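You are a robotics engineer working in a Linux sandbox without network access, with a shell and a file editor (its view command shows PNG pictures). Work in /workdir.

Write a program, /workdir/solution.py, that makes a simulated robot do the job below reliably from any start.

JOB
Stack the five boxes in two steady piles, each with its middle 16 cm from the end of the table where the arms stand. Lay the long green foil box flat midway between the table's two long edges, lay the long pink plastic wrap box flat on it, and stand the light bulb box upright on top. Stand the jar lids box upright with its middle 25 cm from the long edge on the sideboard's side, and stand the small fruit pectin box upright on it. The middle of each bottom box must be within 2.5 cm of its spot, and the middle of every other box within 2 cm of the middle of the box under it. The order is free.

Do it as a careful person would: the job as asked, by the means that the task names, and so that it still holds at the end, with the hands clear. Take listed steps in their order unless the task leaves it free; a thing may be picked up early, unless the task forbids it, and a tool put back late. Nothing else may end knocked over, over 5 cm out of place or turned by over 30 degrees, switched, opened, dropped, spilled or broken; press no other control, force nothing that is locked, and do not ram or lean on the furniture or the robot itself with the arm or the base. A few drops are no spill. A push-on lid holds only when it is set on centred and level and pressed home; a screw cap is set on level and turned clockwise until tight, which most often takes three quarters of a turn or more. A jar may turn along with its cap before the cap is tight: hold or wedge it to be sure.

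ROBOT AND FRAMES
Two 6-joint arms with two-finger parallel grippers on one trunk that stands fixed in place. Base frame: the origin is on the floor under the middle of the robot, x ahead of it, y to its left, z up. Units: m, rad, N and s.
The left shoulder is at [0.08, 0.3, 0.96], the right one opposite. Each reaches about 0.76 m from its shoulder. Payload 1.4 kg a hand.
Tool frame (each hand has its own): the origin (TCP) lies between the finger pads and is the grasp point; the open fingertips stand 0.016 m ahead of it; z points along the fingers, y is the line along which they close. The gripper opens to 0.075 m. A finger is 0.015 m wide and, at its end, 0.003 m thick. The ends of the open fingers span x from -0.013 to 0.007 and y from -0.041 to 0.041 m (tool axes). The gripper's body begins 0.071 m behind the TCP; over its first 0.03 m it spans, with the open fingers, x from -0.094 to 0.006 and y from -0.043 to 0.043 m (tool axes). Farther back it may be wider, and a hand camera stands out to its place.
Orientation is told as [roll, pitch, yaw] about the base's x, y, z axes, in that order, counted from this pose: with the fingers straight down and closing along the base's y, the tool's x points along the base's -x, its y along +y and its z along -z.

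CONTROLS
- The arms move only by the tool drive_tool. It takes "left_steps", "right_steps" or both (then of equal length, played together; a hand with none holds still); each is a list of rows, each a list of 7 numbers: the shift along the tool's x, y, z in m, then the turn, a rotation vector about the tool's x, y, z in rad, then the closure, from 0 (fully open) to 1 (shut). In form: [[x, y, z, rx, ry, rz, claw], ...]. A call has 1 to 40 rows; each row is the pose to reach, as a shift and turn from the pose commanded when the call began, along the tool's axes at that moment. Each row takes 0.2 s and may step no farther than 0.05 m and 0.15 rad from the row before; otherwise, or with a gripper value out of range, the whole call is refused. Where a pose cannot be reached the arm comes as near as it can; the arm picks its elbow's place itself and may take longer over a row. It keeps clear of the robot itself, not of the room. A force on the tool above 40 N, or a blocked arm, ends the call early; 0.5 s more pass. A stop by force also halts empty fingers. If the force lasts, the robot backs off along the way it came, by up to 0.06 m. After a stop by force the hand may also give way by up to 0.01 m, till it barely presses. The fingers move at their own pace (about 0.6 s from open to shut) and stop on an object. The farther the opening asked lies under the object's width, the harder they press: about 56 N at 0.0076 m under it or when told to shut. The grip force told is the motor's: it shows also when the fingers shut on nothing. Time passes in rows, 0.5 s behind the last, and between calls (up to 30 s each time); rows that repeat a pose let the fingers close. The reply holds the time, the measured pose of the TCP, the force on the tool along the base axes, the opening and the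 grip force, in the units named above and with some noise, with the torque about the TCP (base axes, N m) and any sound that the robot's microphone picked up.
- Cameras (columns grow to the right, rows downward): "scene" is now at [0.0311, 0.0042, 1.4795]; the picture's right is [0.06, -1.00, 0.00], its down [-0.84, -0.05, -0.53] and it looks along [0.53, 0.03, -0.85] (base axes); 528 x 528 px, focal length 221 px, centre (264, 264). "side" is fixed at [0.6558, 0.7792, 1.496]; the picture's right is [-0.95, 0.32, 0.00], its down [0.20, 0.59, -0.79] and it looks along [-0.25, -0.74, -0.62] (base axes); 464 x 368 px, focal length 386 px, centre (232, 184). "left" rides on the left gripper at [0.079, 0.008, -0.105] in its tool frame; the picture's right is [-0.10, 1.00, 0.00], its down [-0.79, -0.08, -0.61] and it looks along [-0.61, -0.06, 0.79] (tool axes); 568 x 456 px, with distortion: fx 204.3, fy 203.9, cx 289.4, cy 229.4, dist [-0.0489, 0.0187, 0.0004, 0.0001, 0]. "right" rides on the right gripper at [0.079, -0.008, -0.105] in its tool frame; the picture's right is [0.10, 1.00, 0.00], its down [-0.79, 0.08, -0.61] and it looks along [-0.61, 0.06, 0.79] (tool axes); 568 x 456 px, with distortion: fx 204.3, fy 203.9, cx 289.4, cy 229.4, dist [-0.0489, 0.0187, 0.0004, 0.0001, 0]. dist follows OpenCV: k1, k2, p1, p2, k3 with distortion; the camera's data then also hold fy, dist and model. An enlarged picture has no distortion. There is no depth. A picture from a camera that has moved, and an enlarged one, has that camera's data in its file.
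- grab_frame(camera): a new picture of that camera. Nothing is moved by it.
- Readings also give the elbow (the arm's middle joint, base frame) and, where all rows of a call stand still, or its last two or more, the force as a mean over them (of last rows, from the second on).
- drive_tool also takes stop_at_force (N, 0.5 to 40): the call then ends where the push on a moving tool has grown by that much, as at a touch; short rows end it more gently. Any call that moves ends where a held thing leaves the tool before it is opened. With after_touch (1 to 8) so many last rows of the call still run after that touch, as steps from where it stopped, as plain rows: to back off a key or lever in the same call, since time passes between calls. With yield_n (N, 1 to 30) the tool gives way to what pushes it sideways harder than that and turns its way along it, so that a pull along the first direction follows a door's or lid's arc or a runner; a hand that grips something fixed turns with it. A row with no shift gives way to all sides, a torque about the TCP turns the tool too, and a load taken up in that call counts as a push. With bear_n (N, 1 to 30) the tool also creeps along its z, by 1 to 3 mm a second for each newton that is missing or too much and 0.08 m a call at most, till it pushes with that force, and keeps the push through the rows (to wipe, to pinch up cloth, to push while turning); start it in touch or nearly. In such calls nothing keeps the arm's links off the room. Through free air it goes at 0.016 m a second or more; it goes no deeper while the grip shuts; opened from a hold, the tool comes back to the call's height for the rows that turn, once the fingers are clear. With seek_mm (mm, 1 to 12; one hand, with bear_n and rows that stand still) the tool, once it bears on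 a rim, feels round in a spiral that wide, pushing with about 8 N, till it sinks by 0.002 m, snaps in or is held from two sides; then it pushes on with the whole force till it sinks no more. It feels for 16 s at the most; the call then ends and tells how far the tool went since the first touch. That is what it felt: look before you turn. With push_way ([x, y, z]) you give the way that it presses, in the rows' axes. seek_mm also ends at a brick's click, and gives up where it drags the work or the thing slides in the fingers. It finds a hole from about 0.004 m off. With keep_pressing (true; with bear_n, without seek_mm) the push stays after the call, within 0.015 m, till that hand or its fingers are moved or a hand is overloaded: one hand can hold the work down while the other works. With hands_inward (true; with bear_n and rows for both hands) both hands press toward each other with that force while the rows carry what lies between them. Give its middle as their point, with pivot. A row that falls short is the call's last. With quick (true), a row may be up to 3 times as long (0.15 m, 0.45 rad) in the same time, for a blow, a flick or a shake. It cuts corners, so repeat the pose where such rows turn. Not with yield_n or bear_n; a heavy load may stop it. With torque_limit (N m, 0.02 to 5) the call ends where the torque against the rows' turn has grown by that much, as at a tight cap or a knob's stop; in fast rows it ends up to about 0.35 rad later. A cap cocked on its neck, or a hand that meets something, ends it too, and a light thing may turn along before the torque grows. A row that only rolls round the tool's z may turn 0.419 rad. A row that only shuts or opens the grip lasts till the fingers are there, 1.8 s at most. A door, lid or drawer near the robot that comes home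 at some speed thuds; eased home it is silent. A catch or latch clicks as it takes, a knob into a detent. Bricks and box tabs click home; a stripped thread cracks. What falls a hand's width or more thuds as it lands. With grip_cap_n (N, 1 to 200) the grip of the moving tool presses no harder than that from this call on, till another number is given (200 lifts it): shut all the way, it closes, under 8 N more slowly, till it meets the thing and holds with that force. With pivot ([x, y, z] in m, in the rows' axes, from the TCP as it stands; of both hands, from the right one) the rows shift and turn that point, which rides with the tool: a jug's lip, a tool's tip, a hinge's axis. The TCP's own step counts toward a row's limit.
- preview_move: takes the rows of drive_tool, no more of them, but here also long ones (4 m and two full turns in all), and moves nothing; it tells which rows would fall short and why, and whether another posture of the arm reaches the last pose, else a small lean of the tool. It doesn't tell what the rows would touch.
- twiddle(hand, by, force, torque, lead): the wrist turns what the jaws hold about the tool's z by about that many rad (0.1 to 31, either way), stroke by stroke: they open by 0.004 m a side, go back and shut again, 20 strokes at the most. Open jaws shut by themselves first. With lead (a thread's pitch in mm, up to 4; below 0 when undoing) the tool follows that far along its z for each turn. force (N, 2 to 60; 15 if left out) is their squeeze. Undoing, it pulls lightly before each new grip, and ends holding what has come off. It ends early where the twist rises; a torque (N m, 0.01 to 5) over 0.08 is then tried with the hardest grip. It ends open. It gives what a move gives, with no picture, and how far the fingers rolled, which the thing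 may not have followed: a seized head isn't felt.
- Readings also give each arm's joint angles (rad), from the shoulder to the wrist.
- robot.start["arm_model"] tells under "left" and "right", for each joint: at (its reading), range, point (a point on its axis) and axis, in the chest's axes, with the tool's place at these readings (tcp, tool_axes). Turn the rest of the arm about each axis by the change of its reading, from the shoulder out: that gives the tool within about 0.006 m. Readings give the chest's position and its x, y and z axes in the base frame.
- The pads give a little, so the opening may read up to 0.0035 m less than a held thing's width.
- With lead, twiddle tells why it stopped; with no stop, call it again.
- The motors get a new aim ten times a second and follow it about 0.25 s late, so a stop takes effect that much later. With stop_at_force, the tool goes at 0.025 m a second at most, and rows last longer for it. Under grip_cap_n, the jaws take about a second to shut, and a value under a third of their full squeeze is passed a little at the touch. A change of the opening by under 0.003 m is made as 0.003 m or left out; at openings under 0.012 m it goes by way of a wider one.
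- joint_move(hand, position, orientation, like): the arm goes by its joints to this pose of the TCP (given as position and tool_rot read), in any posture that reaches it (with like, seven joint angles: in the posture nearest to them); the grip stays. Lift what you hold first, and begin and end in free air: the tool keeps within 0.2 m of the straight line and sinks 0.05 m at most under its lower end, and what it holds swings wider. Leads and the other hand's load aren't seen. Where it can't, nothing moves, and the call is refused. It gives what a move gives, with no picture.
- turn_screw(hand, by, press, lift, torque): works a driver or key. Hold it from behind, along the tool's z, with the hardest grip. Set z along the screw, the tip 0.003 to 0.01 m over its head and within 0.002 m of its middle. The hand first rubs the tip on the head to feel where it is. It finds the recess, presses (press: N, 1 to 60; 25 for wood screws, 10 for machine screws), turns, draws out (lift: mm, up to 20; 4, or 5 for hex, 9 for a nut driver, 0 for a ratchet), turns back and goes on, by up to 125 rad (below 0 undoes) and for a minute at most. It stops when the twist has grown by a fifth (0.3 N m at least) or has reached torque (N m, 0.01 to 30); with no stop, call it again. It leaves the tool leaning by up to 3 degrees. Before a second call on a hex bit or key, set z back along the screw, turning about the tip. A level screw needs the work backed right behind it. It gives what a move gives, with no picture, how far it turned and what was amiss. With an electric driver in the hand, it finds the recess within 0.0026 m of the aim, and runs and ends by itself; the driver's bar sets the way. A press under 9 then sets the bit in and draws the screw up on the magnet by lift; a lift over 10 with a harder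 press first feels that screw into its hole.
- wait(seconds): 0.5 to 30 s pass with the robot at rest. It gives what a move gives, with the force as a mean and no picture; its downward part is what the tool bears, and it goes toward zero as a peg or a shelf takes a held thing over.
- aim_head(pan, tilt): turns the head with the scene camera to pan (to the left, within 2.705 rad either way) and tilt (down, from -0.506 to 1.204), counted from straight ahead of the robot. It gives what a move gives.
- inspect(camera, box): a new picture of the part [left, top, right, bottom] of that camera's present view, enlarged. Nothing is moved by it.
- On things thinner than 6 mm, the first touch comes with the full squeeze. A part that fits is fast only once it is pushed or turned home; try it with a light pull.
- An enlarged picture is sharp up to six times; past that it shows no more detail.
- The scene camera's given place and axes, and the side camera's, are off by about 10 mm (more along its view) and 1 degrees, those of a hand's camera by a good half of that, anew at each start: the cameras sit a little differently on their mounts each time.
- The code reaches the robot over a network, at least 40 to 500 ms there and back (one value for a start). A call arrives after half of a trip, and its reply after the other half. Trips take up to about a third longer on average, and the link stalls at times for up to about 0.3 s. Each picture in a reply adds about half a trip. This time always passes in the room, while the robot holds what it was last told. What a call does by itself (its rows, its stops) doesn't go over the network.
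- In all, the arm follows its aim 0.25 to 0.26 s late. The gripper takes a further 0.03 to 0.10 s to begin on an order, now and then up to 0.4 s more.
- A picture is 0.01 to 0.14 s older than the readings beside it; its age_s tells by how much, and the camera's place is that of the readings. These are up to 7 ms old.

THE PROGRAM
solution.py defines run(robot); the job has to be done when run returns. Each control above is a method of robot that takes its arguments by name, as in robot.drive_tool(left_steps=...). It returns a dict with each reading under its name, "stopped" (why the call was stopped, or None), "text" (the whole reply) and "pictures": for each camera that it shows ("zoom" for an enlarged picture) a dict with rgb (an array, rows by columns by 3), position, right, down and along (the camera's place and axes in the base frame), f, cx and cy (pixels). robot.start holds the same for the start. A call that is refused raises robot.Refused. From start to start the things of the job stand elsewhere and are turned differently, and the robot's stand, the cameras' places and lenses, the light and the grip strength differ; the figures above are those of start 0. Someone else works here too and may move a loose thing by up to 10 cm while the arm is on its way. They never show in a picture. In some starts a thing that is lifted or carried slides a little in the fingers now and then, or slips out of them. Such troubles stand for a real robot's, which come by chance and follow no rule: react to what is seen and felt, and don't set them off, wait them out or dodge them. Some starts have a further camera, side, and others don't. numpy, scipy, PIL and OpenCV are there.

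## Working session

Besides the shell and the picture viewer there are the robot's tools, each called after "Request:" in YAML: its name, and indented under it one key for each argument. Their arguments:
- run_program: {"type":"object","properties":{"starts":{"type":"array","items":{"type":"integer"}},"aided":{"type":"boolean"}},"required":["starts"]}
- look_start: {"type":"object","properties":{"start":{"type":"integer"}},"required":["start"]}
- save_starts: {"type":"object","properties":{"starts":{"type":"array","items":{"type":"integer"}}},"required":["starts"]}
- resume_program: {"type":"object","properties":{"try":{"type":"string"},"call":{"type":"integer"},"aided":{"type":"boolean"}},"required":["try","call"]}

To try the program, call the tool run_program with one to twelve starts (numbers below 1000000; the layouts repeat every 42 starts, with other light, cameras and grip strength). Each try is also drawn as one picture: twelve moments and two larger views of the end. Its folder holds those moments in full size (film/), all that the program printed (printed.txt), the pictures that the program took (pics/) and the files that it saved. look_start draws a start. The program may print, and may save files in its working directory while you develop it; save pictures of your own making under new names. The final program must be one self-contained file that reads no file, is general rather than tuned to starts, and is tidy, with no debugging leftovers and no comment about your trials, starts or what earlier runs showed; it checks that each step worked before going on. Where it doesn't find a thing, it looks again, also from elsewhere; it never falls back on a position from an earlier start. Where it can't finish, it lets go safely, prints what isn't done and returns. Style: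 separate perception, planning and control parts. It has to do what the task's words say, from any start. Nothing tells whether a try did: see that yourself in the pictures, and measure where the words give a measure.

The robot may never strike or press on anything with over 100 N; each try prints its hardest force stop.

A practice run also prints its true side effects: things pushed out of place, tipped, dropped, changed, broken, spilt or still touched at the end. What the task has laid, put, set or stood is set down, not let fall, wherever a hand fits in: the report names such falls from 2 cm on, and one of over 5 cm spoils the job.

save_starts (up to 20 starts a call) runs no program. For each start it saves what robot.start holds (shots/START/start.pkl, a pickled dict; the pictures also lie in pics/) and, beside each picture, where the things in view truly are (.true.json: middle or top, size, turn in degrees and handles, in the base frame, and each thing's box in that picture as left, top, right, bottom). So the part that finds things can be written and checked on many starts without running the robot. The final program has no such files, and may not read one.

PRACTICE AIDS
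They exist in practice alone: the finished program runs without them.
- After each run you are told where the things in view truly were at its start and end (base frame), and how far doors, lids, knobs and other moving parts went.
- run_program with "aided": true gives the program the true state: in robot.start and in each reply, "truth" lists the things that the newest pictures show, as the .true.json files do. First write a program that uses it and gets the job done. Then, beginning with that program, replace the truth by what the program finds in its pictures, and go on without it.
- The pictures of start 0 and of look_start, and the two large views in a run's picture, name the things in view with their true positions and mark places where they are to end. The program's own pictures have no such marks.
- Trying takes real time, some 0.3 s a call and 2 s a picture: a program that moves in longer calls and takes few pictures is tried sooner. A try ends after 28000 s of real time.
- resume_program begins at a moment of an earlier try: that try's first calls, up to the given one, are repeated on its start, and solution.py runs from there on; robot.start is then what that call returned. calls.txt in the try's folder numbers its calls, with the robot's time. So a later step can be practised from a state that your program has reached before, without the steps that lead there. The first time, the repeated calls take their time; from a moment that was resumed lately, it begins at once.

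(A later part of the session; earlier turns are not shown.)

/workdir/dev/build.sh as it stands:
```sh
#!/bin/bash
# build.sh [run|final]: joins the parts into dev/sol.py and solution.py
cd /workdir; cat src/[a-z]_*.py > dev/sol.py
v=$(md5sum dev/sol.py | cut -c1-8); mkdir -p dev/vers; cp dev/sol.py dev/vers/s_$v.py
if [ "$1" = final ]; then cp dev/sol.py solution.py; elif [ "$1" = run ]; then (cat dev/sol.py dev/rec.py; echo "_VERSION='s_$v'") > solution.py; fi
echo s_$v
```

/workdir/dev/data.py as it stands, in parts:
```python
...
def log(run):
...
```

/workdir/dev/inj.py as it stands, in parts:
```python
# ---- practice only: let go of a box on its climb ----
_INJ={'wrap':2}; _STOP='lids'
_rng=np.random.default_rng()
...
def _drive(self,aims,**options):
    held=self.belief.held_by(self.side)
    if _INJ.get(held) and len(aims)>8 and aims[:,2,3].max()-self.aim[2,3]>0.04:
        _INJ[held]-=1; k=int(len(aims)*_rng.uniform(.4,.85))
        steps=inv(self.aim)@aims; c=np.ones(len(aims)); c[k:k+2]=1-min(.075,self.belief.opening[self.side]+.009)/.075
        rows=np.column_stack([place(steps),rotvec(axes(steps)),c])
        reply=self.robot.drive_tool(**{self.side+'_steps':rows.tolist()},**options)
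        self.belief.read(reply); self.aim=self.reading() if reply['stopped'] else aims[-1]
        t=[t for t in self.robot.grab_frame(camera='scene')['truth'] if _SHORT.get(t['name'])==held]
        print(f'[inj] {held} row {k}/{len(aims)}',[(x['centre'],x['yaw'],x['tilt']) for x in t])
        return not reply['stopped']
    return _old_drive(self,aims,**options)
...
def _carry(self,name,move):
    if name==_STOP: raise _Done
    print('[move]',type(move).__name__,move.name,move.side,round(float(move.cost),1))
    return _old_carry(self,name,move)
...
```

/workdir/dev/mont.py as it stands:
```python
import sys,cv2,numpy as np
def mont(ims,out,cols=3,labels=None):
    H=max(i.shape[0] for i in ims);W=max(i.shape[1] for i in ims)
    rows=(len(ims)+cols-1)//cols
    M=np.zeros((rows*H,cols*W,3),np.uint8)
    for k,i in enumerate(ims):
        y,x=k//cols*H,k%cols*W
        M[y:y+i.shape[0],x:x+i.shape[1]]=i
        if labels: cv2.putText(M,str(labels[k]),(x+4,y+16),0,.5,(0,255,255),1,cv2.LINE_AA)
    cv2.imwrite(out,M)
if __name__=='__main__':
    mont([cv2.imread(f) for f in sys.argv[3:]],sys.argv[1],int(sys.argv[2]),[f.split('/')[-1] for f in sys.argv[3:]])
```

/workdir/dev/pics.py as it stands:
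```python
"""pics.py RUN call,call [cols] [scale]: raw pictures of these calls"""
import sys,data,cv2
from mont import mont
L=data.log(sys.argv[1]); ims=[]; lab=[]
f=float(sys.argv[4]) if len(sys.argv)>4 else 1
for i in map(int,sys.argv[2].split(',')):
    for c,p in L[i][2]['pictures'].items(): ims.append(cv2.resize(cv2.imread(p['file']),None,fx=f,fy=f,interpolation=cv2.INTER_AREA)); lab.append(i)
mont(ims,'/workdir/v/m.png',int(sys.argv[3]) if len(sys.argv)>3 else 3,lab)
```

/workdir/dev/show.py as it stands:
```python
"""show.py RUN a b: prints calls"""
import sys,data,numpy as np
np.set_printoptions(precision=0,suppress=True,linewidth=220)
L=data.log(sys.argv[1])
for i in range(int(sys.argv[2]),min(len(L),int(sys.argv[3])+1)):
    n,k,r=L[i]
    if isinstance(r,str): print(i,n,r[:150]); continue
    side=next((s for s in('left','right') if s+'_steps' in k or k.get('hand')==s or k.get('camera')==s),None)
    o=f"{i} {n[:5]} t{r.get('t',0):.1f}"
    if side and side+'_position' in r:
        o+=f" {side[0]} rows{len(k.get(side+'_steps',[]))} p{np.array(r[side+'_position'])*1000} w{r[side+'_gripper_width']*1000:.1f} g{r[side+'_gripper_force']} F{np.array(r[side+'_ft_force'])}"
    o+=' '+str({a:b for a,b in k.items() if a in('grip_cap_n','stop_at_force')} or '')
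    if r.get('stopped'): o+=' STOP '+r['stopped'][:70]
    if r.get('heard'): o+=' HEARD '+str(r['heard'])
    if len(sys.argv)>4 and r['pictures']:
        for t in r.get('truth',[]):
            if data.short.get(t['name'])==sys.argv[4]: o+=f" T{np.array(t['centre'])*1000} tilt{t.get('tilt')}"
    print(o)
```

Request:
run_program:
  starts: [0,3,7,11,15,18,21,25,29,32,36,40]
  aided: true

```text
start 0: the program ran to its end; ended at 414 s after 244 calls; force stops 0; side effects: none; picture: runs/032_start0/film.png
truly, at the start (base frame, m): box of aluminum foil middle [0.558, -0.115, 0.787], turned 90.0 degrees; dining table top [1.25, 0.1, 0.76], turned 90.0 degrees; box of plastic wrap middle [0.628, 0.208, 0.785], turned 90.0 degrees; box of light bulbs middle [0.514, 0.392, 0.817], turned 90.0 degrees; box of jar lids middle [0.483, -0.262, 0.805], turned 90.0 degrees; box of fruit pectin middle [0.554, -0.229, 0.81], turned 180.0 degrees
truly, at the end (base frame, m): box of aluminum foil middle [0.566, 0.097, 0.785], turned 90.0 degrees; box of plastic wrap middle [0.567, 0.097, 0.835], turned -114.0 degrees; box of light bulbs middle [0.514, 0.392, 0.817], turned 90.0 degrees; box of jar lids middle [0.483, -0.262, 0.805], turned 90.0 degrees; box of fruit pectin middle [0.554, -0.229, 0.81], turned 180.0 degrees
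[move] Move foil left 3.7
[move] Move wrap left 1.0
[inj] wrap row 7/10 [([0.626, 0.207, 0.785], 90.0, 0)]
Planning anew: the wrap box has slid too far in the fingers.
[move] Move wrap left 1.0
[inj] wrap row 7/10 [([0.607, 0.199, 0.785], 90.0, 0)]
Planning anew: the wrap box has slid too far in the fingers.
[move] Move wrap left 1.0
Planning anew: the wrap box slipped out of the fingers.
[move] Move wrap left 1.0
Planning anew: the wrap box slipped out of the fingers.
[move] Move wrap left 1.1
[dev] real 506s cpu 76s sim 414s calls 244 pics 112
[stopped]

start 3: the program ran to its end; ended at 398 s after 211 calls; force stops 0; side effects: none; picture: runs/032_start3/film.png
truly, at the start (base frame, m): box of aluminum foil middle [0.615, -0.102, 0.788], turned 88.0 degrees; box of plastic wrap middle [0.516, 0.111, 0.785], turned 90.0 degrees; box of light bulbs middle [0.452, 0.333, 0.817], turned 90.0 degrees; box of jar lids middle [0.526, -0.264, 0.805], turned 90.0 degrees; box of fruit pectin middle [0.393, -0.14, 0.81], turned 180.0 degrees
truly, at the end (base frame, m): box of aluminum foil middle [0.51, 0.1, 0.785], turned 90.0 degrees; box of plastic wrap middle [0.51, 0.101, 0.835], turned 90.0 degrees; box of light bulbs middle [0.452, 0.333, 0.817], turned 90.0 degrees; box of jar lids middle [0.526, -0.264, 0.805], turned 90.0 degrees; box of fruit pectin middle [0.393, -0.14, 0.81], turned 180.0 degrees
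[move] Move wrap left 0.2
[inj] wrap row 6/9 [([0.516, 0.111, 0.785], 90.0, 0)]
Planning anew: the wrap box has slid too far in the fingers.
[move] Move wrap left 0.2
[inj] wrap row 6/9 [([0.515, 0.11, 0.785], 90.0, 0)]
Planning anew: the wrap box has slid too far in the fingers.
[move] Move wrap left 0.2
[move] Move foil right 5.3
[move] Move wrap left 0.7
[dev] real 477s cpu 72s sim 397s calls 211 pics 98
[stopped]

start 7: the program ran to its end; ended at 366 s after 216 calls; force stops 0; side effects: none; picture: runs/032_start7/film.png
truly, at the start (base frame, m): box of aluminum foil middle [0.639, 0.007, 0.787], turned 94.0 degrees; dining table top [1.25, 0.15, 0.76], turned 90.0 degrees; box of plastic wrap middle [0.569, 0.127, 0.785], turned 90.0 degrees; box of light bulbs middle [0.499, 0.409, 0.817], turned 90.0 degrees; box of jar lids middle [0.517, -0.248, 0.805], turned 90.0 degrees; box of fruit pectin middle [0.446, -0.078, 0.81], turned 180.0 degrees
truly, at the end (base frame, m): box of aluminum foil middle [0.562, 0.148, 0.785], turned 90.0 degrees; box of plastic wrap middle [0.565, 0.147, 0.835], turned 90.0 degrees; box of light bulbs middle [0.499, 0.409, 0.817], turned 90.0 degrees; box of jar lids middle [0.517, -0.248, 0.805], turned 90.0 degrees; box of fruit pectin middle [0.446, -0.078, 0.81], turned 180.0 degrees
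[move] Move wrap left 0.4
[inj] wrap row 5/10 [([0.564, 0.127, 0.79], 90.0, 2)]
Planning anew: the wrap box has slid too far in the fingers.
[move] Move wrap left 0.4
[inj] wrap row 4/10 [([0.564, 0.126, 0.795], 90.0, 1)]
Planning anew: the wrap box has slid too far in the fingers.
[move] Move wrap left 0.4
[move] Move foil left 3.1
[move] Move wrap left 0.9
[dev] real 452s cpu 61s sim 365s calls 216 pics 97
[stopped]

start 11: the program ran to its end; ended at 304 s after 175 calls; force stops 0; side effects: none; picture: runs/032_start11/film.png
truly, at the start (base frame, m): box of aluminum foil middle [0.626, 0.086, 0.785], turned 90.0 degrees; box of plastic wrap middle [0.648, 0.247, 0.785], turned 90.0 degrees; box of light bulbs middle [0.41, 0.481, 0.817], turned 90.0 degrees; box of jar lids middle [0.463, -0.267, 0.805], turned 90.0 degrees; box of fruit pectin middle [0.459, -0.152, 0.81], turned 180.0 degrees
truly, at the end (base frame, m): box of aluminum foil middle [0.51, 0.151, 0.785], turned 90.0 degrees; box of plastic wrap middle [0.51, 0.151, 0.835], turned 90.0 degrees; box of light bulbs middle [0.41, 0.481, 0.817], turned 90.0 degrees; box of jar lids middle [0.463, -0.267, 0.805], turned 90.0 degrees; box of fruit pectin middle [0.459, -0.152, 0.81], turned 180.0 degrees
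[move] Move foil left 1.8
[move] Move wrap left 2.0
[inj] wrap row 5/10 [([0.642, 0.249, 0.788], 90.0, 1)]
Planning anew: the wrap box has slid too far in the fingers.
[move] Move wrap left 1.4
[inj] wrap row 5/10 [([0.628, 0.238, 0.788], 90.0, 1)]
Planning anew: the wrap box has slid too far in the fingers.
[move] Move wrap left 1.4
[dev] real 398s cpu 56s sim 304s calls 175 pics 84
[stopped]

start 15: the program ran to its end; ended at 387 s after 215 calls; force stops 0; side effects: none; picture: runs/032_start15/film.png
truly, at the start (base frame, m): box of aluminum foil middle [0.46, -0.032, 0.786], turned 91.0 degrees; dining table top [1.2, 0.1, 0.76], turned 90.0 degrees; box of plastic wrap middle [0.482, 0.164, 0.785], turned 90.0 degrees; box of light bulbs middle [0.417, 0.414, 0.817], turned 90.0 degrees; box of jar lids middle [0.532, -0.304, 0.805], turned 90.0 degrees; box of fruit pectin middle [0.449, -0.28, 0.81], turned 180.0 degrees
truly, at the end (base frame, m): box of aluminum foil middle [0.511, 0.098, 0.785], turned 90.0 degrees; box of plastic wrap middle [0.512, 0.098, 0.835], turned 90.0 degrees; box of light bulbs middle [0.417, 0.414, 0.817], turned 90.0 degrees; box of jar lids middle [0.532, -0.304, 0.805], turned 90.0 degrees; box of fruit pectin middle [0.449, -0.28, 0.81], turned 180.0 degrees
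[move] Move wrap left 0.1
[move] Move foil left 0.3
[move] Move wrap left 0.7
[inj] wrap row 6/9 [([0.48, 0.219, 0.785], 90.0, 0)]
Planning anew: the wrap box has slid too far in the fingers.
[move] Move wrap left 0.7
[inj] wrap row 7/9 [([0.464, 0.213, 0.785], 90.0, 0)]
Planning anew: the wrap box has slid too far in the fingers.
[move] Move wrap left 0.8
[dev] real 491s cpu 69s sim 386s calls 215 pics 100
[stopped]

start 18: the program ran to its end; ended at 382 s after 211 calls; force stops 0; side effects: none; picture: runs/032_start18/film.png
truly, at the start (base frame, m): box of aluminum foil middle [0.485, 0.017, 0.787], turned 92.0 degrees; dining table top [1.15, 0.15, 0.76], turned 90.0 degrees; box of plastic wrap middle [0.53, 0.199, 0.785], turned 90.0 degrees; box of light bulbs middle [0.4, 0.454, 0.817], turned 90.0 degrees; box of jar lids middle [0.454, -0.173, 0.805], turned 90.0 degrees; box of fruit pectin middle [0.366, -0.191, 0.81], turned 180.0 degrees; woven placemat middle [0.769, -0.15, 0.762], its own corners [[0.984, -0.308, 0.763], [0.987, -0.007, 0.763], [0.564, 0.001, 0.762], [0.561, -0.299, 0.763]], 100% lying open; woven placemat middle [0.769, 0.45, 0.762], its own corners [[0.984, 0.292, 0.762], [0.987, 0.592, 0.762], [0.564, 0.601, 0.762], [0.561, 0.301, 0.764]], 100% lying open
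truly, at the end (base frame, m): box of aluminum foil middle [0.459, 0.149, 0.785], turned 90.0 degrees; box of plastic wrap middle [0.46, 0.149, 0.835], turned 90.0 degrees; box of light bulbs middle [0.4, 0.454, 0.817], turned 90.0 degrees; box of jar lids middle [0.454, -0.173, 0.805], turned 90.0 degrees; box of fruit pectin middle [0.366, -0.191, 0.81], turned 180.0 degrees
[move] Move wrap left 0.1
[inj] wrap row 4/9 [([0.525, 0.199, 0.787], 90.0, 1)]
Planning anew: the wrap box has slid too far in the fingers.
[move] Move wrap left 0.1
[inj] wrap row 4/9 [([0.523, 0.2, 0.791], 90.0, 1)]
Planning anew: the wrap box has slid too far in the fingers.
[move] Move wrap left 0.1
[move] Move foil left 0.4
[move] Move wrap left 0.6
[dev] real 497s cpu 74s sim 381s calls 211 pics 98
[stopped]

start 21: the program ran to its end; ended at 377 s after 209 calls; force stops 0; side effects: none; picture: runs/032_start21/film.png
truly, at the start (base frame, m): box of aluminum foil middle [0.642, -0.116, 0.788], turned 91.0 degrees; dining table top [1.25, 0.1, 0.76], turned 90.0 degrees; box of plastic wrap middle [0.582, 0.16, 0.785], turned 90.0 degrees; box of light bulbs middle [0.617, 0.365, 0.817], turned 90.0 degrees; box of jar lids middle [0.58, -0.311, 0.805], turned 90.0 degrees; box of fruit pectin middle [0.493, -0.242, 0.81], turned 180.0 degrees
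truly, at the end (base frame, m): box of aluminum foil middle [0.56, 0.101, 0.785], turned 90.0 degrees; dining table top [1.25, 0.1, 0.76], turned 90.0 degrees; box of plastic wrap middle [0.561, 0.101, 0.835], turned 90.0 degrees; box of light bulbs middle [0.617, 0.365, 0.817], turned 90.0 degrees; box of jar lids middle [0.58, -0.311, 0.805], turned 90.0 degrees; box of fruit pectin middle [0.493, -0.242, 0.81], turned 180.0 degrees
[move] Move wrap left 0.3
[inj] wrap row 6/9 [([0.579, 0.16, 0.786], 90.0, 0)]
Planning anew: the wrap box has slid too far in the fingers.
[move] Move wrap left 0.3
[inj] wrap row 7/10 [([0.575, 0.161, 0.786], 90.0, 0)]
Planning anew: the wrap box has slid too far in the fingers.
[move] Move wrap left 0.3
[move] Move foil right 3.7
[move] Move wrap left 1.0
[dev] real 469s cpu 67s sim 376s calls 209 pics 98
[stopped]

start 25: the program ran to its end; ended at 316 s after 187 calls; force stops 0; side effects: none; picture: runs/032_start25/film.png
truly, at the start (base frame, m): box of aluminum foil middle [0.545, -0.105, 0.787], turned 92.0 degrees; box of plastic wrap middle [0.69, 0.13, 0.785], turned 90.0 degrees; box of light bulbs middle [0.473, 0.387, 0.817], turned 90.0 degrees; box of jar lids middle [0.484, -0.359, 0.805], turned 90.0 degrees; box of fruit pectin middle [0.442, -0.256, 0.81], turned 180.0 degrees
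truly, at the end (base frame, m): box of aluminum foil middle [0.559, 0.05, 0.785], turned 90.0 degrees; box of plastic wrap middle [0.559, 0.049, 0.835], turned 90.0 degrees; box of light bulbs middle [0.473, 0.387, 0.817], turned 90.0 degrees; box of jar lids middle [0.484, -0.359, 0.805], turned 90.0 degrees; box of fruit pectin middle [0.442, -0.256, 0.81], turned 180.0 degrees
[move] Move foil right 1.8
[move] Move wrap left 3.8
[inj] wrap row 6/11 [([0.685, 0.13, 0.789], 90.0, 2)]
Planning anew: the wrap box has slid too far in the fingers.
[move] Move wrap left 3.6
[inj] wrap row 8/11 [([0.681, 0.127, 0.785], 90.0, 0)]
Planning anew: the wrap box has slid too far in the fingers.
[move] Move wrap left 3.8
[dev] real 402s cpu 56s sim 315s calls 187 pics 83
[stopped]

start 29: the program ran to its end; ended at 382 s after 209 calls; force stops 0; side effects: none; picture: runs/032_start29/film.png
truly, at the start (base frame, m): box of aluminum foil middle [0.654, -0.098, 0.788], turned 94.0 degrees; dining table top [1.25, 0.05, 0.76], turned 90.0 degrees; box of plastic wrap middle [0.554, 0.112, 0.785], turned 90.0 degrees; box of light bulbs middle [0.505, 0.415, 0.817], turned 90.0 degrees; box of jar lids middle [0.579, -0.376, 0.805], turned 90.0 degrees; box of fruit pectin middle [0.439, -0.295, 0.81], turned -180.0 degrees
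truly, at the end (base frame, m): box of aluminum foil middle [0.562, 0.051, 0.785], turned 90.0 degrees; dining table top [1.25, 0.05, 0.76], turned 90.0 degrees; box of plastic wrap middle [0.562, 0.052, 0.835], turned 90.0 degrees; box of light bulbs middle [0.505, 0.415, 0.817], turned 90.0 degrees; box of jar lids middle [0.579, -0.376, 0.805], turned 90.0 degrees; box of fruit pectin middle [0.439, -0.295, 0.81], turned -180.0 degrees
[move] Move wrap left 0.3
[inj] wrap row 7/9 [([0.551, 0.114, 0.785], 90.0, 0)]
Planning anew: the wrap box has slid too far in the fingers.
[move] Move wrap left 0.2
[inj] wrap row 6/9 [([0.55, 0.113, 0.788], 90.0, 0)]
Planning anew: the wrap box has slid too far in the fingers.
[move] Move wrap left 0.2
[move] Move foil right 2.9
[move] Move wrap left 1.3
[dev] real 478s cpu 67s sim 381s calls 209 pics 98
[stopped]

start 32: the program ran to its end; ended at 321 s after 200 calls; force stops 0; side effects: none; picture: runs/032_start32/film.png
truly, at the start (base frame, m): box of aluminum foil middle [0.526, 0.073, 0.785], turned 90.0 degrees; box of plastic wrap middle [0.56, 0.2, 0.785], turned 90.0 degrees; box of light bulbs middle [0.553, 0.472, 0.817], turned 90.0 degrees; box of jar lids middle [0.418, -0.259, 0.805], turned 90.0 degrees; box of fruit pectin middle [0.388, -0.049, 0.81], turned -180.0 degrees
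truly, at the end (base frame, m): box of aluminum foil middle [0.509, 0.15, 0.785], turned 89.0 degrees; box of plastic wrap middle [0.51, 0.15, 0.835], turned 89.0 degrees; box of light bulbs middle [0.553, 0.472, 0.817], turned 90.0 degrees; box of jar lids middle [0.418, -0.259, 0.805], turned 90.0 degrees; box of fruit pectin middle [0.388, -0.049, 0.81], turned -180.0 degrees
[move] Move wrap left 0.2
[inj] wrap row 6/9 [([0.561, 0.199, 0.785], 90.0, 0)]
Planning anew: the wrap box has slid too far in the fingers.
[move] Move wrap left 0.2
[inj] wrap row 6/9 [([0.562, 0.2, 0.785], 90.0, 0)]
Planning anew: the wrap box has slid too far in the fingers.
[move] Move wrap left 0.2
[move] Move foil left 0.2
[move] Move wrap left 0.7
[dev] real 434s cpu 62s sim 321s calls 200 pics 94
[stopped]

start 36: the program ran to its end; ended at 405 s after 246 calls; force stops 0; side effects: none; picture: runs/032_start36/film.png
truly, at the start (base frame, m): box of aluminum foil middle [0.477, 0.034, 0.785], turned 90.0 degrees; box of plastic wrap middle [0.578, 0.242, 0.785], turned 90.0 degrees; box of light bulbs middle [0.495, 0.512, 0.817], turned 90.0 degrees; box of jar lids middle [0.432, -0.264, 0.805], turned 90.0 degrees; box of fruit pectin middle [0.396, -0.089, 0.81], turned 180.0 degrees
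truly, at the end (base frame, m): box of aluminum foil middle [0.512, 0.148, 0.785], turned 90.0 degrees; box of plastic wrap middle [0.512, 0.148, 0.835], turned 90.0 degrees; box of light bulbs middle [0.495, 0.512, 0.817], turned 90.0 degrees; box of jar lids middle [0.432, -0.264, 0.805], turned 90.0 degrees; box of fruit pectin middle [0.396, -0.089, 0.81], turned 180.0 degrees
[move] Move foil left 0.2
[move] Move wrap left 0.8
[inj] wrap row 6/10 [([0.575, 0.242, 0.787], 90.0, 1)]
Planning anew: the wrap box has slid too far in the fingers.
[move] Move wrap left 0.8
[inj] wrap row 6/9 [([0.571, 0.243, 0.786], 90.0, 0)]
Planning anew: the wrap box has slid too far in the fingers.
[move] Move wrap left 0.7
Planning anew: the wrap box slipped out of the fingers.
[move] Drag wrap left 0.0
[move] Move wrap left 0.6
Planning anew: the wrap box slipped out of the fingers.
[move] Move wrap left 0.6
[dev] real 501s cpu 71s sim 404s calls 246 pics 109
[stopped]

start 40: the program ran to its end; ended at 324 s after 177 calls; force stops 0; side effects: none; picture: runs/032_start40/film.png
truly, at the start (base frame, m): box of aluminum foil middle [0.526, -0.02, 0.785], turned 90.0 degrees; box of plastic wrap middle [0.592, 0.182, 0.785], turned 90.0 degrees; box of light bulbs middle [0.547, 0.475, 0.817], turned 90.0 degrees; box of jar lids middle [0.578, -0.198, 0.805], turned 90.0 degrees; box of fruit pectin middle [0.416, -0.303, 0.81], turned 180.0 degrees; woven placemat middle [0.819, -0.2, 0.762], its own corners [[1.034, -0.358, 0.763], [1.037, -0.057, 0.763], [0.614, -0.049, 0.762], [0.611, -0.349, 0.763]], 100% lying open
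truly, at the end (base frame, m): box of aluminum foil middle [0.509, 0.1, 0.785], turned 90.0 degrees; box of plastic wrap middle [0.51, 0.1, 0.835], turned 90.0 degrees; box of light bulbs middle [0.547, 0.475, 0.817], turned 90.0 degrees; box of jar lids middle [0.578, -0.198, 0.805], turned 90.0 degrees; box of fruit pectin middle [0.416, -0.303, 0.81], turned 180.0 degrees
[move] Move foil left 1.2
[move] Move wrap left 1.0
[inj] wrap row 4/9 [([0.587, 0.182, 0.787], 90.0, 1)]
Planning anew: the wrap box has slid too far in the fingers.
[move] Move wrap left 1.0
[inj] wrap row 5/10 [([0.58, 0.183, 0.79], 90.0, 1)]
Planning anew: the wrap box has slid too far in the fingers.
[move] Move wrap left 1.0
[dev] real 417s cpu 55s sim 323s calls 177 pics 81
[stopped]
```

```bash
cd /workdir/dev && python3 show.py 032_start0 135 244 wrap | cut -c1-150 | awk '/drive/&&/g[23][0-9]/{print;next} /HEARD|STOP/{print;next} /tilt/{k=$4$5$6$7; if(k!=p) print; p=k}'; python3 - <<'E'
import data
L=data.log('032_start0')
for i in range(len(L)-1,0,-1):
    t=[t for t in L[i][2].get('truth',[]) if 'wrap' in t['name']]
    if t and L[i][2]['pictures']: print(i,t); break
z=[i for i,(n,k,r) in enumerate(L) if n=='inspect' and k['camera']=='scene']; print(z[-22:])
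E
```

```text
135 drive t238.7 l rows5 p[618. 201. 822.] w49.5 g33.3 F[-4.  0.  0.] 
136 grab_ t0.0  T[607. 199. 785.] tilt0
139 drive t246.3 l rows7 p[605. 196. 824.] w49.5 g34.0 F[ 8. -1.  1.] 
140 inspe t0.0  T[595. 197. 785.] tilt0
143 drive t249.6 l rows5 p[604. 193. 825.] w49.5 g33.5 F[ 7. -0. -1.] 
144 drive t250.9 l rows4 p[601. 195. 829.] w49.5 g33.5 F[-4.  0. -3.] 
145 drive t252.4 l rows4 p[601. 193. 826.] w49.5 g33.1 F[-5.  1. -2.] 
146 drive t254.1 l rows5 p[604. 195. 822.] w49.5 g33.2 F[ 1. -1.  3.] {'stop_at_force': 18}
147 drive t255.0 l rows2 p[604. 195. 822.] w49.5 g33.3 F[ 4. -1.  4.] 
148 drive t256.0 l rows2 p[604. 195. 822.] w49.5 g33.8 F[ 4. -1.  6.] 
149 drive t257.0 l rows2 p[604. 195. 822.] w49.5 g33.2 F[-4.  1.  1.] 
151 grab_ t0.0  T[593. 194. 785.] tilt0
169 drive t291.4 l rows3 p[599. 194. 793.] w49.8 g32.4 F[-7.  1.  0.] {'grip_cap_n': 35}
170 drive t293.9 l rows10 p[600. 194. 813.] w49.8 g32.5 F[ 0. -0. -5.] 
171 grab_ t0.0  T[593. 193. 803.] tilt0
174 drive t297.2 l rows6 p[583. 187. 811.] w49.8 g31.8 F[11. -1. -3.] 
175 inspe t0.0  T[577. 189. 801.] tilt1
176 drive t299.6 l rows12 p[586. 162. 885.] w25.7 g0.0 F[ 2. -1. -1.]  STOP stopped in row 7 (left hand): the held thing left the tool; the comman
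182 inspe t0.0  T[579. 176. 785.] tilt0
196 drive t336.8 l rows3 p[581. 175. 792.] w49.8 g32.7 F[-2. -1.  1.] {'grip_cap_n': 35}
197 drive t339.4 l rows10 p[581. 174. 811.] w49.8 g32.2 F[ 0.  0. -4.] 
198 grab_ t0.0  T[578. 175. 803.] tilt1
200 drive t347.0 l rows11 p[574. 100. 895.] w17.2 g0.1 F[ 1. -0.  2.]  STOP stopped in row 10 (left hand): the held thing left the tool; the comma
206 inspe t0.0  T[578. 173. 785.] tilt90
221 drive t383.2 l rows3 p[581. 173. 793.] w49.8 g32.8 F[-6.  1.  1.] {'grip_cap_n': 35}
222 drive t385.8 l rows10 p[582. 174. 814.] w49.8 g32.7 F[-0.  0. -5.] 
223 grab_ t0.0  T[579. 174. 805.] tilt90
225 drive t389.7 l rows11 p[569.  96. 889.] w49.8 g33.0 F[-6.  3. -4.] 
226 grab_ t0.0  T[568.  99. 880.] tilt90
228 drive t393.2 l rows8 p[569.  95. 858.] w49.8 g32.4 F[-0.  1. -0.] 
229 grab_ t0.0  T[567.  98. 850.] tilt90
230 drive t395.0 l rows3 p[568.  96. 854.] w49.8 g32.4 F[-3.  1. -1.] 
231 drive t396.6 l rows5 p[568.  94. 844.] w49.8 g32.7 F[ 4. -1.  1.] {'stop_at_force': 18}
232 drive t397.6 l rows2 p[568.  94. 843.] w49.8 g32.6 F[ 4. -1.  4.] 
233 drive t398.6 l rows2 p[569.  94. 842.] w49.8 g32.2 F[ 8. -3.  7.] 
234 grab_ t0.0  T[567.  98. 835.] tilt90
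236 drive t400.8 l rows2 p[568.  94. 843.] w49.8 g32.3 F[1. 0. 1.] 
238 grab_ t0.0  T[567.  97. 835.] tilt90
244 [{'name': 'box of plastic wrap', 'centre': [0.567, 0.097, 0.835], 'size': [0.05, 0.31, 0.05], 'yaw': -114.0, 'tilt': 90, 'foot_top_z': [0.81, 0.86]}]
[158, 165, 172, 173, 175, 182, 183, 184, 191, 192, 199, 206, 207, 208, 209, 210, 217, 224, 227, 235, 243, 244]
```

```bash
cd /workdir/dev && python3 show.py 032_start36 135 246 wrap | cut -c1-150 | awk '/drive/&&/g[23][0-9]/{print;next} /HEARD|STOP/{print;next} /tilt/{k=$4$5$6$7; if(k!=p) print; p=k}'
```

```text
135 drive t225.1 l rows6 p[572. 232. 820.] w49.6 g35.2 F[ 2. -0.  2.] {'stop_at_force': 18}
136 drive t226.1 l rows2 p[572. 232. 820.] w49.7 g34.9 F[ 6. -2.  2.] 
137 drive t227.0 l rows2 p[572. 232. 820.] w49.6 g35.4 F[ 4. -1.  5.] 
138 drive t228.0 l rows2 p[572. 230. 820.] w49.6 g34.8 F[-4.  1. -1.] 
140 grab_ t0.0  T[562. 233. 785.] tilt0
157 drive t260.7 l rows3 p[568. 232. 793.] w49.8 g32.6 F[-6.  0.  1.] {'grip_cap_n': 35}
158 drive t263.1 l rows9 p[568. 232. 813.] w49.8 g33.2 F[ 1.  0. -4.] 
159 grab_ t0.0  T[562. 234. 804.] tilt1
161 drive t267.9 l rows12 p[531. 166. 884.] w0.0 g0.1 F[ 4. -2.  0.]  STOP stopped in row 10 (left hand): the held thing left the tool; the comma
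166 inspe t0.0  T[541. 204. 785.] tilt0
185 grab_ t0.0  T[544. 234. 785.] tilt0
202 drive t336.4 l rows3 p[545. 232. 787.] w49.8 g33.4 F[-4. -0.  1.] {'grip_cap_n': 35}
203 drive t338.8 l rows9 p[546. 232. 808.] w49.8 g33.3 F[ 2. -0. -4.] 
204 grab_ t0.0  T[545. 233. 804.] tilt1
206 drive t342.4 l rows12 p[542. 213. 875.] w26.8 g0.0 F[ 1. -1.  1.]  STOP stopped in row 7 (left hand): the held thing left the tool; the comman
211 inspe t0.0  T[543. 230. 785.] tilt0
223 drive t374.2 l rows3 p[542. 230. 788.] w49.8 g33.1 F[-8.  1.  1.] {'grip_cap_n': 35}
224 drive t376.6 l rows9 p[540. 230. 810.] w49.8 g33.2 F[ 2.  0. -4.] 
225 grab_ t0.0  T[541. 231. 805.] tilt1
227 drive t381.1 l rows12 p[509. 144. 875.] w49.8 g33.3 F[-3.  1. -5.] 
228 grab_ t0.0  T[512. 150. 871.] tilt0
230 drive t384.3 l rows8 p[508. 144. 847.] w49.8 g33.7 F[ 8. -2. -3.] 
231 grab_ t0.0  T[510. 150. 842.] tilt1
232 drive t386.1 l rows3 p[511. 143. 853.] w49.8 g33.2 F[-4.  2. -4.] 
233 drive t388.0 l rows6 p[510. 143. 838.] w49.8 g32.9 F[11. -4.  4.] {'stop_at_force': 18}
234 drive t388.9 l rows2 p[510. 143. 838.] w49.8 g32.8 F[ 8. -2.  3.] 
235 drive t389.9 l rows2 p[510. 143. 837.] w49.8 g33.2 F[ 4. -2.  5.] 
236 grab_ t0.0  T[512. 148. 835.] tilt0
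238 drive t392.2 l rows2 p[510. 144. 838.] w49.8 g33.5 F[-9.  2. -2.] 
```

```bash
cd /workdir/dev && python3 pics.py 032_start0 207,244 2 && sed -i "s/_INJ={'wrap':2}/_INJ={'wrap':4}/; s/aims\[:,2,3\].max()-self.aim\[2,3\]>0.04/aims[:,2,3].max()-self.reading()[2,3]>0.05 and aims[-1,2,3]>.85/; s/_rng.uniform(.4,.85)/_rng.uniform(.35,.8)/; s/    print('\[move\]',type(move).__name__,move.name,move.side,round(float(move.cost),1))/    if isinstance(move,Drag) or move.name!='wrap': print('[move]',type(move).__name__,move.name,move.side)/" inj.py && ./build.sh run && cat inj.py >> ../solution.py && grep -n "_INJ" ../solution.py
```

```text
s_0c1dcf73
2252:_INJ={'wrap':4}; _STOP='lids'
2257:    if _INJ.get(held) and len(aims)>8 and aims[:,2,3].max()-self.reading()[2,3]>0.05 and aims[-1,2,3]>.85:
2258:        _INJ[held]-=1; k=int(len(aims)*_rng.uniform(.35,.8))
```

View /workdir/v/m.png

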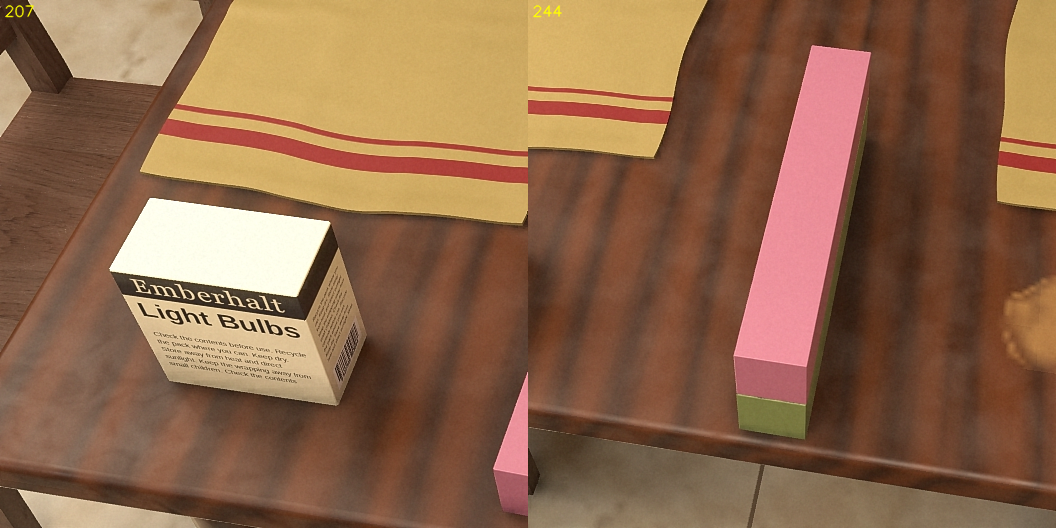

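Request:
run_program:
  starts: [0,11,18,25,32,40,5,13]
  aided: true

```text
start 0: the program ran to its end; ended at 396 s after 231 calls; force stops 0; side effects: none; picture: runs/033_start0/film.png
truly, at the start (base frame, m): box of aluminum foil middle [0.558, -0.115, 0.787], turned 90.0 degrees; dining table top [1.25, 0.1, 0.76], turned 90.0 degrees; box of plastic wrap middle [0.628, 0.208, 0.785], turned 90.0 degrees; box of light bulbs middle [0.514, 0.392, 0.817], turned 90.0 degrees; box of jar lids middle [0.483, -0.262, 0.805], turned 90.0 degrees; box of fruit pectin middle [0.554, -0.229, 0.81], turned 180.0 degrees
truly, at the end (base frame, m): box of aluminum foil middle [0.56, 0.099, 0.785], turned 90.0 degrees; box of plastic wrap middle [0.561, 0.1, 0.835], turned 90.0 degrees; box of light bulbs middle [0.514, 0.392, 0.817], turned 90.0 degrees; box of jar lids middle [0.483, -0.262, 0.805], turned 90.0 degrees; box of fruit pectin middle [0.554, -0.229, 0.81], turned 180.0 degrees
[move] Move foil right
[inj] wrap row 6/14 [([0.601, 0.177, 0.785], 90.0, 0)]
Planning anew: the wrap box slipped out of the fingers.
[inj] wrap row 5/11 [([0.592, 0.157, 0.785], 90.0, 0)]
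Planning anew: the wrap box slipped out of the fingers.
[move] Drag wrap left
[inj] wrap row 10/13 [([0.569, 0.122, 0.835], 91.0, 0)]
Planning anew: the wrap box slipped out of the fingers.
[dev] real 433s cpu 61s sim 396s calls 231 pics 104
[stopped]

start 11: the program ran to its end; ended at 422 s after 244 calls; force stops 0; side effects: none; picture: runs/033_start11/film.png
truly, at the start (base frame, m): box of aluminum foil middle [0.626, 0.086, 0.785], turned 90.0 degrees; box of plastic wrap middle [0.648, 0.247, 0.785], turned 90.0 degrees; box of light bulbs middle [0.41, 0.481, 0.817], turned 90.0 degrees; box of jar lids middle [0.463, -0.267, 0.805], turned 90.0 degrees; box of fruit pectin middle [0.459, -0.152, 0.81], turned 180.0 degrees
truly, at the end (base frame, m): box of aluminum foil middle [0.509, 0.15, 0.785], turned 90.0 degrees; box of plastic wrap middle [0.51, 0.15, 0.835], turned -90.0 degrees; box of light bulbs middle [0.41, 0.481, 0.817], turned 90.0 degrees; box of jar lids middle [0.463, -0.267, 0.805], turned 90.0 degrees; box of fruit pectin middle [0.459, -0.152, 0.81], turned 180.0 degrees
[move] Move foil left
[inj] wrap row 7/12 [([0.541, 0.257, 0.785], 90.0, 90)]
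Planning anew: the wrap box slipped out of the fingers.
[inj] wrap row 9/12 [([0.511, 0.208, 0.785], -90.0, 180)]
Planning anew: the wrap box slipped out of the fingers.
[move] Drag wrap left
[inj] wrap row 6/12 [([0.499, 0.218, 0.785], -90.0, 180)]
Planning anew: the wrap box slipped out of the fingers.
[move] Drag wrap left
Planning anew: the wrap box has been moved.
[inj] wrap row 7/16 [([0.55, 0.239, 0.785], -89.0, 180)]
Planning anew: the wrap box slipped out of the fingers.
[dev] real 431s cpu 60s sim 422s calls 244 pics 117
[stopped]

start 18: the program ran to its end; ended at 546 s after 297 calls; force stops 0; side effects: none; picture: runs/033_start18/film.png
truly, at the start (base frame, m): box of aluminum foil middle [0.485, 0.017, 0.787], turned 92.0 degrees; dining table top [1.15, 0.15, 0.76], turned 90.0 degrees; box of plastic wrap middle [0.53, 0.199, 0.785], turned 90.0 degrees; box of light bulbs middle [0.4, 0.454, 0.817], turned 90.0 degrees; box of jar lids middle [0.454, -0.173, 0.805], turned 90.0 degrees; box of fruit pectin middle [0.366, -0.191, 0.81], turned 180.0 degrees; woven placemat middle [0.769, -0.15, 0.762], its own corners [[0.984, -0.308, 0.763], [0.987, -0.007, 0.763], [0.564, 0.001, 0.762], [0.561, -0.299, 0.763]], 100% lying open; woven placemat middle [0.769, 0.45, 0.762], its own corners [[0.984, 0.292, 0.762], [0.987, 0.592, 0.762], [0.564, 0.601, 0.762], [0.561, 0.301, 0.764]], 100% lying open
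truly, at the end (base frame, m): box of aluminum foil middle [0.46, 0.148, 0.785], turned 90.0 degrees; box of plastic wrap middle [0.461, 0.148, 0.835], turned -90.0 degrees; box of light bulbs middle [0.4, 0.454, 0.817], turned 90.0 degrees; box of jar lids middle [0.454, -0.173, 0.805], turned 90.0 degrees; box of fruit pectin middle [0.366, -0.191, 0.81], turned 180.0 degrees
[move] Move foil left
[inj] wrap row 8/13 [([0.465, 0.202, 0.785], 91.0, 0)]
Planning anew: the wrap box slipped out of the fingers.
[move] Drag wrap left
[inj] wrap row 7/11 [([0.462, 0.236, 0.785], 87.0, 90)]
Planning anew: the wrap box slipped out of the fingers.
[inj] wrap row 5/11 [([0.46, 0.215, 0.785], 89.0, 90)]
Planning anew: the wrap box slipped out of the fingers.
[move] Drag wrap left
[inj] wrap row 9/12 [([0.462, 0.209, 0.785], -90.0, 180)]
Planning anew: the wrap box slipped out of the fingers.
[move] Drag wrap left
Planning anew: the wrap box has been moved.
[dev] real 571s cpu 89s sim 545s calls 297 pics 138
[stopped]

start 25: the program ran to its end; ended at 555 s after 332 calls; force stops 0; side effects: none; picture: runs/033_start25/film.png
truly, at the start (base frame, m): box of aluminum foil middle [0.545, -0.105, 0.787], turned 92.0 degrees; box of plastic wrap middle [0.69, 0.13, 0.785], turned 90.0 degrees; box of light bulbs middle [0.473, 0.387, 0.817], turned 90.0 degrees; box of jar lids middle [0.484, -0.359, 0.805], turned 90.0 degrees; box of fruit pectin middle [0.442, -0.256, 0.81], turned 180.0 degrees
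truly, at the end (base frame, m): box of aluminum foil middle [0.559, 0.044, 0.785], turned 89.0 degrees; box of plastic wrap middle [0.559, 0.045, 0.835], turned -92.0 degrees; box of light bulbs middle [0.473, 0.387, 0.817], turned 90.0 degrees; box of jar lids middle [0.484, -0.359, 0.805], turned 90.0 degrees; box of fruit pectin middle [0.442, -0.256, 0.81], turned 180.0 degrees
[move] Move foil right
[inj] wrap row 5/12 [([0.604, 0.109, 0.785], 90.0, 0)]
Planning anew: the wrap box slipped out of the fingers.
[move] Drag wrap left
[inj] wrap row 8/13 [([0.583, 0.11, 0.785], 91.0, 0)]
Planning anew: the wrap box slipped out of the fingers.
[move] Drag wrap left
[inj] wrap row 5/12 [([0.579, 0.142, 0.785], 91.0, 0)]
Planning anew: the wrap box slipped out of the fingers.
Planning anew: the wrap box has slid too far in the fingers.
[inj] wrap row 8/11 [([0.562, 0.104, 0.785], 90.0, 90)]
Planning anew: the wrap box slipped out of the fingers.
[move] Drag wrap left
[dev] real 546s cpu 73s sim 554s calls 332 pics 143
[stopped]

start 32: the program ran to its end; ended at 527 s after 330 calls; force stops 0; side effects: none; picture: runs/033_start32/film.png
truly, at the start (base frame, m): box of aluminum foil middle [0.526, 0.073, 0.785], turned 90.0 degrees; box of plastic wrap middle [0.56, 0.2, 0.785], turned 90.0 degrees; box of light bulbs middle [0.553, 0.472, 0.817], turned 90.0 degrees; box of jar lids middle [0.418, -0.259, 0.805], turned 90.0 degrees; box of fruit pectin middle [0.388, -0.049, 0.81], turned -180.0 degrees
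truly, at the end (base frame, m): box of aluminum foil middle [0.51, 0.15, 0.785], turned 90.0 degrees; box of plastic wrap middle [0.51, 0.149, 0.835], turned 90.0 degrees; box of light bulbs middle [0.553, 0.472, 0.817], turned 90.0 degrees; box of jar lids middle [0.418, -0.259, 0.805], turned 90.0 degrees; box of fruit pectin middle [0.388, -0.049, 0.81], turned -180.0 degrees
[move] Move foil left
[inj] wrap row 9/14 [([0.501, 0.201, 0.785], 90.0, 0)]
Planning anew: the wrap box slipped out of the fingers.
[move] Drag wrap left
[inj] wrap row 5/12 [([0.5, 0.229, 0.785], 84.0, 0)]
Planning anew: the wrap box slipped out of the fingers.
[move] Drag wrap left
[inj] wrap row 9/14 [([0.509, 0.204, 0.785], 88.0, 0)]
Planning anew: the wrap box slipped out of the fingers.
[move] Drag wrap left
[inj] wrap row 6/12 [([0.501, 0.214, 0.785], 91.0, 0)]
Planning anew: the wrap box slipped out of the fingers.
[move] Drag wrap left
[dev] real 524s cpu 70s sim 527s calls 330 pics 144
[stopped]

start 40: the program ran to its end; ended at 493 s after 270 calls; force stops 0; side effects: none; picture: runs/033_start40/film.png
truly, at the start (base frame, m): box of aluminum foil middle [0.526, -0.02, 0.785], turned 90.0 degrees; box of plastic wrap middle [0.592, 0.182, 0.785], turned 90.0 degrees; box of light bulbs middle [0.547, 0.475, 0.817], turned 90.0 degrees; box of jar lids middle [0.578, -0.198, 0.805], turned 90.0 degrees; box of fruit pectin middle [0.416, -0.303, 0.81], turned 180.0 degrees; woven placemat middle [0.819, -0.2, 0.762], its own corners [[1.034, -0.358, 0.763], [1.037, -0.057, 0.763], [0.614, -0.049, 0.762], [0.611, -0.349, 0.763]], 100% lying open
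truly, at the end (base frame, m): box of aluminum foil middle [0.51, 0.1, 0.785], turned 90.0 degrees; box of plastic wrap middle [0.511, 0.1, 0.835], turned -92.0 degrees; box of light bulbs middle [0.547, 0.475, 0.817], turned 90.0 degrees; box of jar lids middle [0.578, -0.198, 0.805], turned 90.0 degrees; box of fruit pectin middle [0.416, -0.303, 0.81], turned 180.0 degrees
[move] Move foil left
Planning anew: the wrap box has been moved.
[inj] wrap row 7/10 [([0.514, 0.164, 0.785], -97.0, 90)]
Planning anew: the wrap box slipped out of the fingers.
[move] Drag wrap left
[inj] wrap row 5/12 [([0.508, 0.185, 0.785], -1.0, 90)]
Planning anew: the wrap box slipped out of the fingers.
[inj] wrap row 5/11 [([0.504, 0.172, 0.785], 7.0, 90)]
Planning anew: the wrap box slipped out of the fingers.
[inj] wrap row 5/10 [([0.502, 0.155, 0.785], -84.0, 90)]
Planning anew: the wrap box slipped out of the fingers.
[move] Drag wrap left
[dev] real 489s cpu 64s sim 492s calls 270 pics 121
[stopped]

start 5: the program ran to its end; ended at 624 s after 316 calls; force stops 0; side effects: none; picture: runs/033_start5/film.png
truly, at the start (base frame, m): box of aluminum foil middle [0.563, -0.099, 0.787], turned 91.0 degrees; box of plastic wrap middle [0.582, 0.137, 0.785], turned 90.0 degrees; box of light bulbs middle [0.509, 0.346, 0.817], turned 90.0 degrees; box of jar lids middle [0.618, -0.355, 0.805], turned 90.0 degrees; box of fruit pectin middle [0.467, -0.298, 0.81], turned 180.0 degrees
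truly, at the end (base frame, m): box of aluminum foil middle [0.559, 0.051, 0.785], turned 90.0 degrees; box of plastic wrap middle [0.558, 0.052, 0.835], turned -90.0 degrees; box of light bulbs middle [0.509, 0.346, 0.817], turned 90.0 degrees; box of jar lids middle [0.618, -0.355, 0.805], turned 90.0 degrees; box of fruit pectin middle [0.467, -0.298, 0.81], turned 180.0 degrees
[move] Move foil right
[inj] wrap row 8/11 [([0.569, 0.104, 0.785], -90.0, 90)]
Planning anew: the wrap box slipped out of the fingers.
[move] Drag wrap left
[inj] wrap row 7/11 [([0.568, 0.118, 0.785], -87.0, 180)]
Planning anew: the wrap box slipped out of the fingers.
[move] Drag wrap left
[inj] wrap row 7/12 [([0.56, 0.108, 0.785], -87.0, 180)]
Planning anew: the wrap box slipped out of the fingers.
[move] Drag wrap left
[inj] wrap row 7/12 [([0.56, 0.11, 0.785], -87.0, 180)]
Planning anew: the wrap box slipped out of the fingers.
[move] Drag wrap left
[dev] real 574s cpu 77s sim 623s calls 316 pics 136
[stopped]

start 13: the program ran to its end; ended at 483 s after 288 calls; force stops 0; side effects: none; picture: runs/033_start13/film.png
truly, at the start (base frame, m): box of aluminum foil middle [0.527, 0.049, 0.785], turned 90.0 degrees; box of plastic wrap middle [0.57, 0.119, 0.785], turned 90.0 degrees; box of light bulbs middle [0.447, 0.399, 0.817], turned 90.0 degrees; box of jar lids middle [0.515, -0.258, 0.805], turned 90.0 degrees; box of fruit pectin middle [0.349, -0.167, 0.81], turned 180.0 degrees; woven placemat middle [0.769, -0.25, 0.762], its own corners [[0.984, -0.408, 0.763], [0.987, -0.107, 0.763], [0.564, -0.099, 0.762], [0.561, -0.399, 0.763]], 100% lying open; woven placemat middle [0.769, 0.35, 0.762], its own corners [[0.984, 0.192, 0.762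], [0.987, 0.492, 0.762], [0.564, 0.501, 0.762], [0.561, 0.201, 0.764]], 100% lying open
truly, at the end (base frame, m): box of aluminum foil middle [0.46, 0.05, 0.785], turned 90.0 degrees; box of plastic wrap middle [0.461, 0.049, 0.835], turned 90.0 degrees; box of light bulbs middle [0.447, 0.399, 0.817], turned 90.0 degrees; box of jar lids middle [0.515, -0.258, 0.805], turned 90.0 degrees; box of fruit pectin middle [0.349, -0.167, 0.81], turned 180.0 degrees
[move] Move foil left
[inj] wrap row 5/13 [([0.444, 0.139, 0.785], 91.0, 0)]
Planning anew: the wrap box slipped out of the fingers.
[inj] wrap row 4/11 [([0.444, 0.133, 0.785], 91.0, 0)]
Planning anew: the wrap box slipped out of the fingers.
[inj] wrap row 6/11 [([0.453, 0.103, 0.785], 90.0, 0)]
Planning anew: the wrap box slipped out of the fingers.
[move] Drag wrap left
[inj] wrap row 4/11 [([0.453, 0.117, 0.785], 91.0, 0)]
Planning anew: the wrap box slipped out of the fingers.
[move] Drag wrap left
[dev] real 521s cpu 79s sim 483s calls 288 pics 127
[stopped]
```

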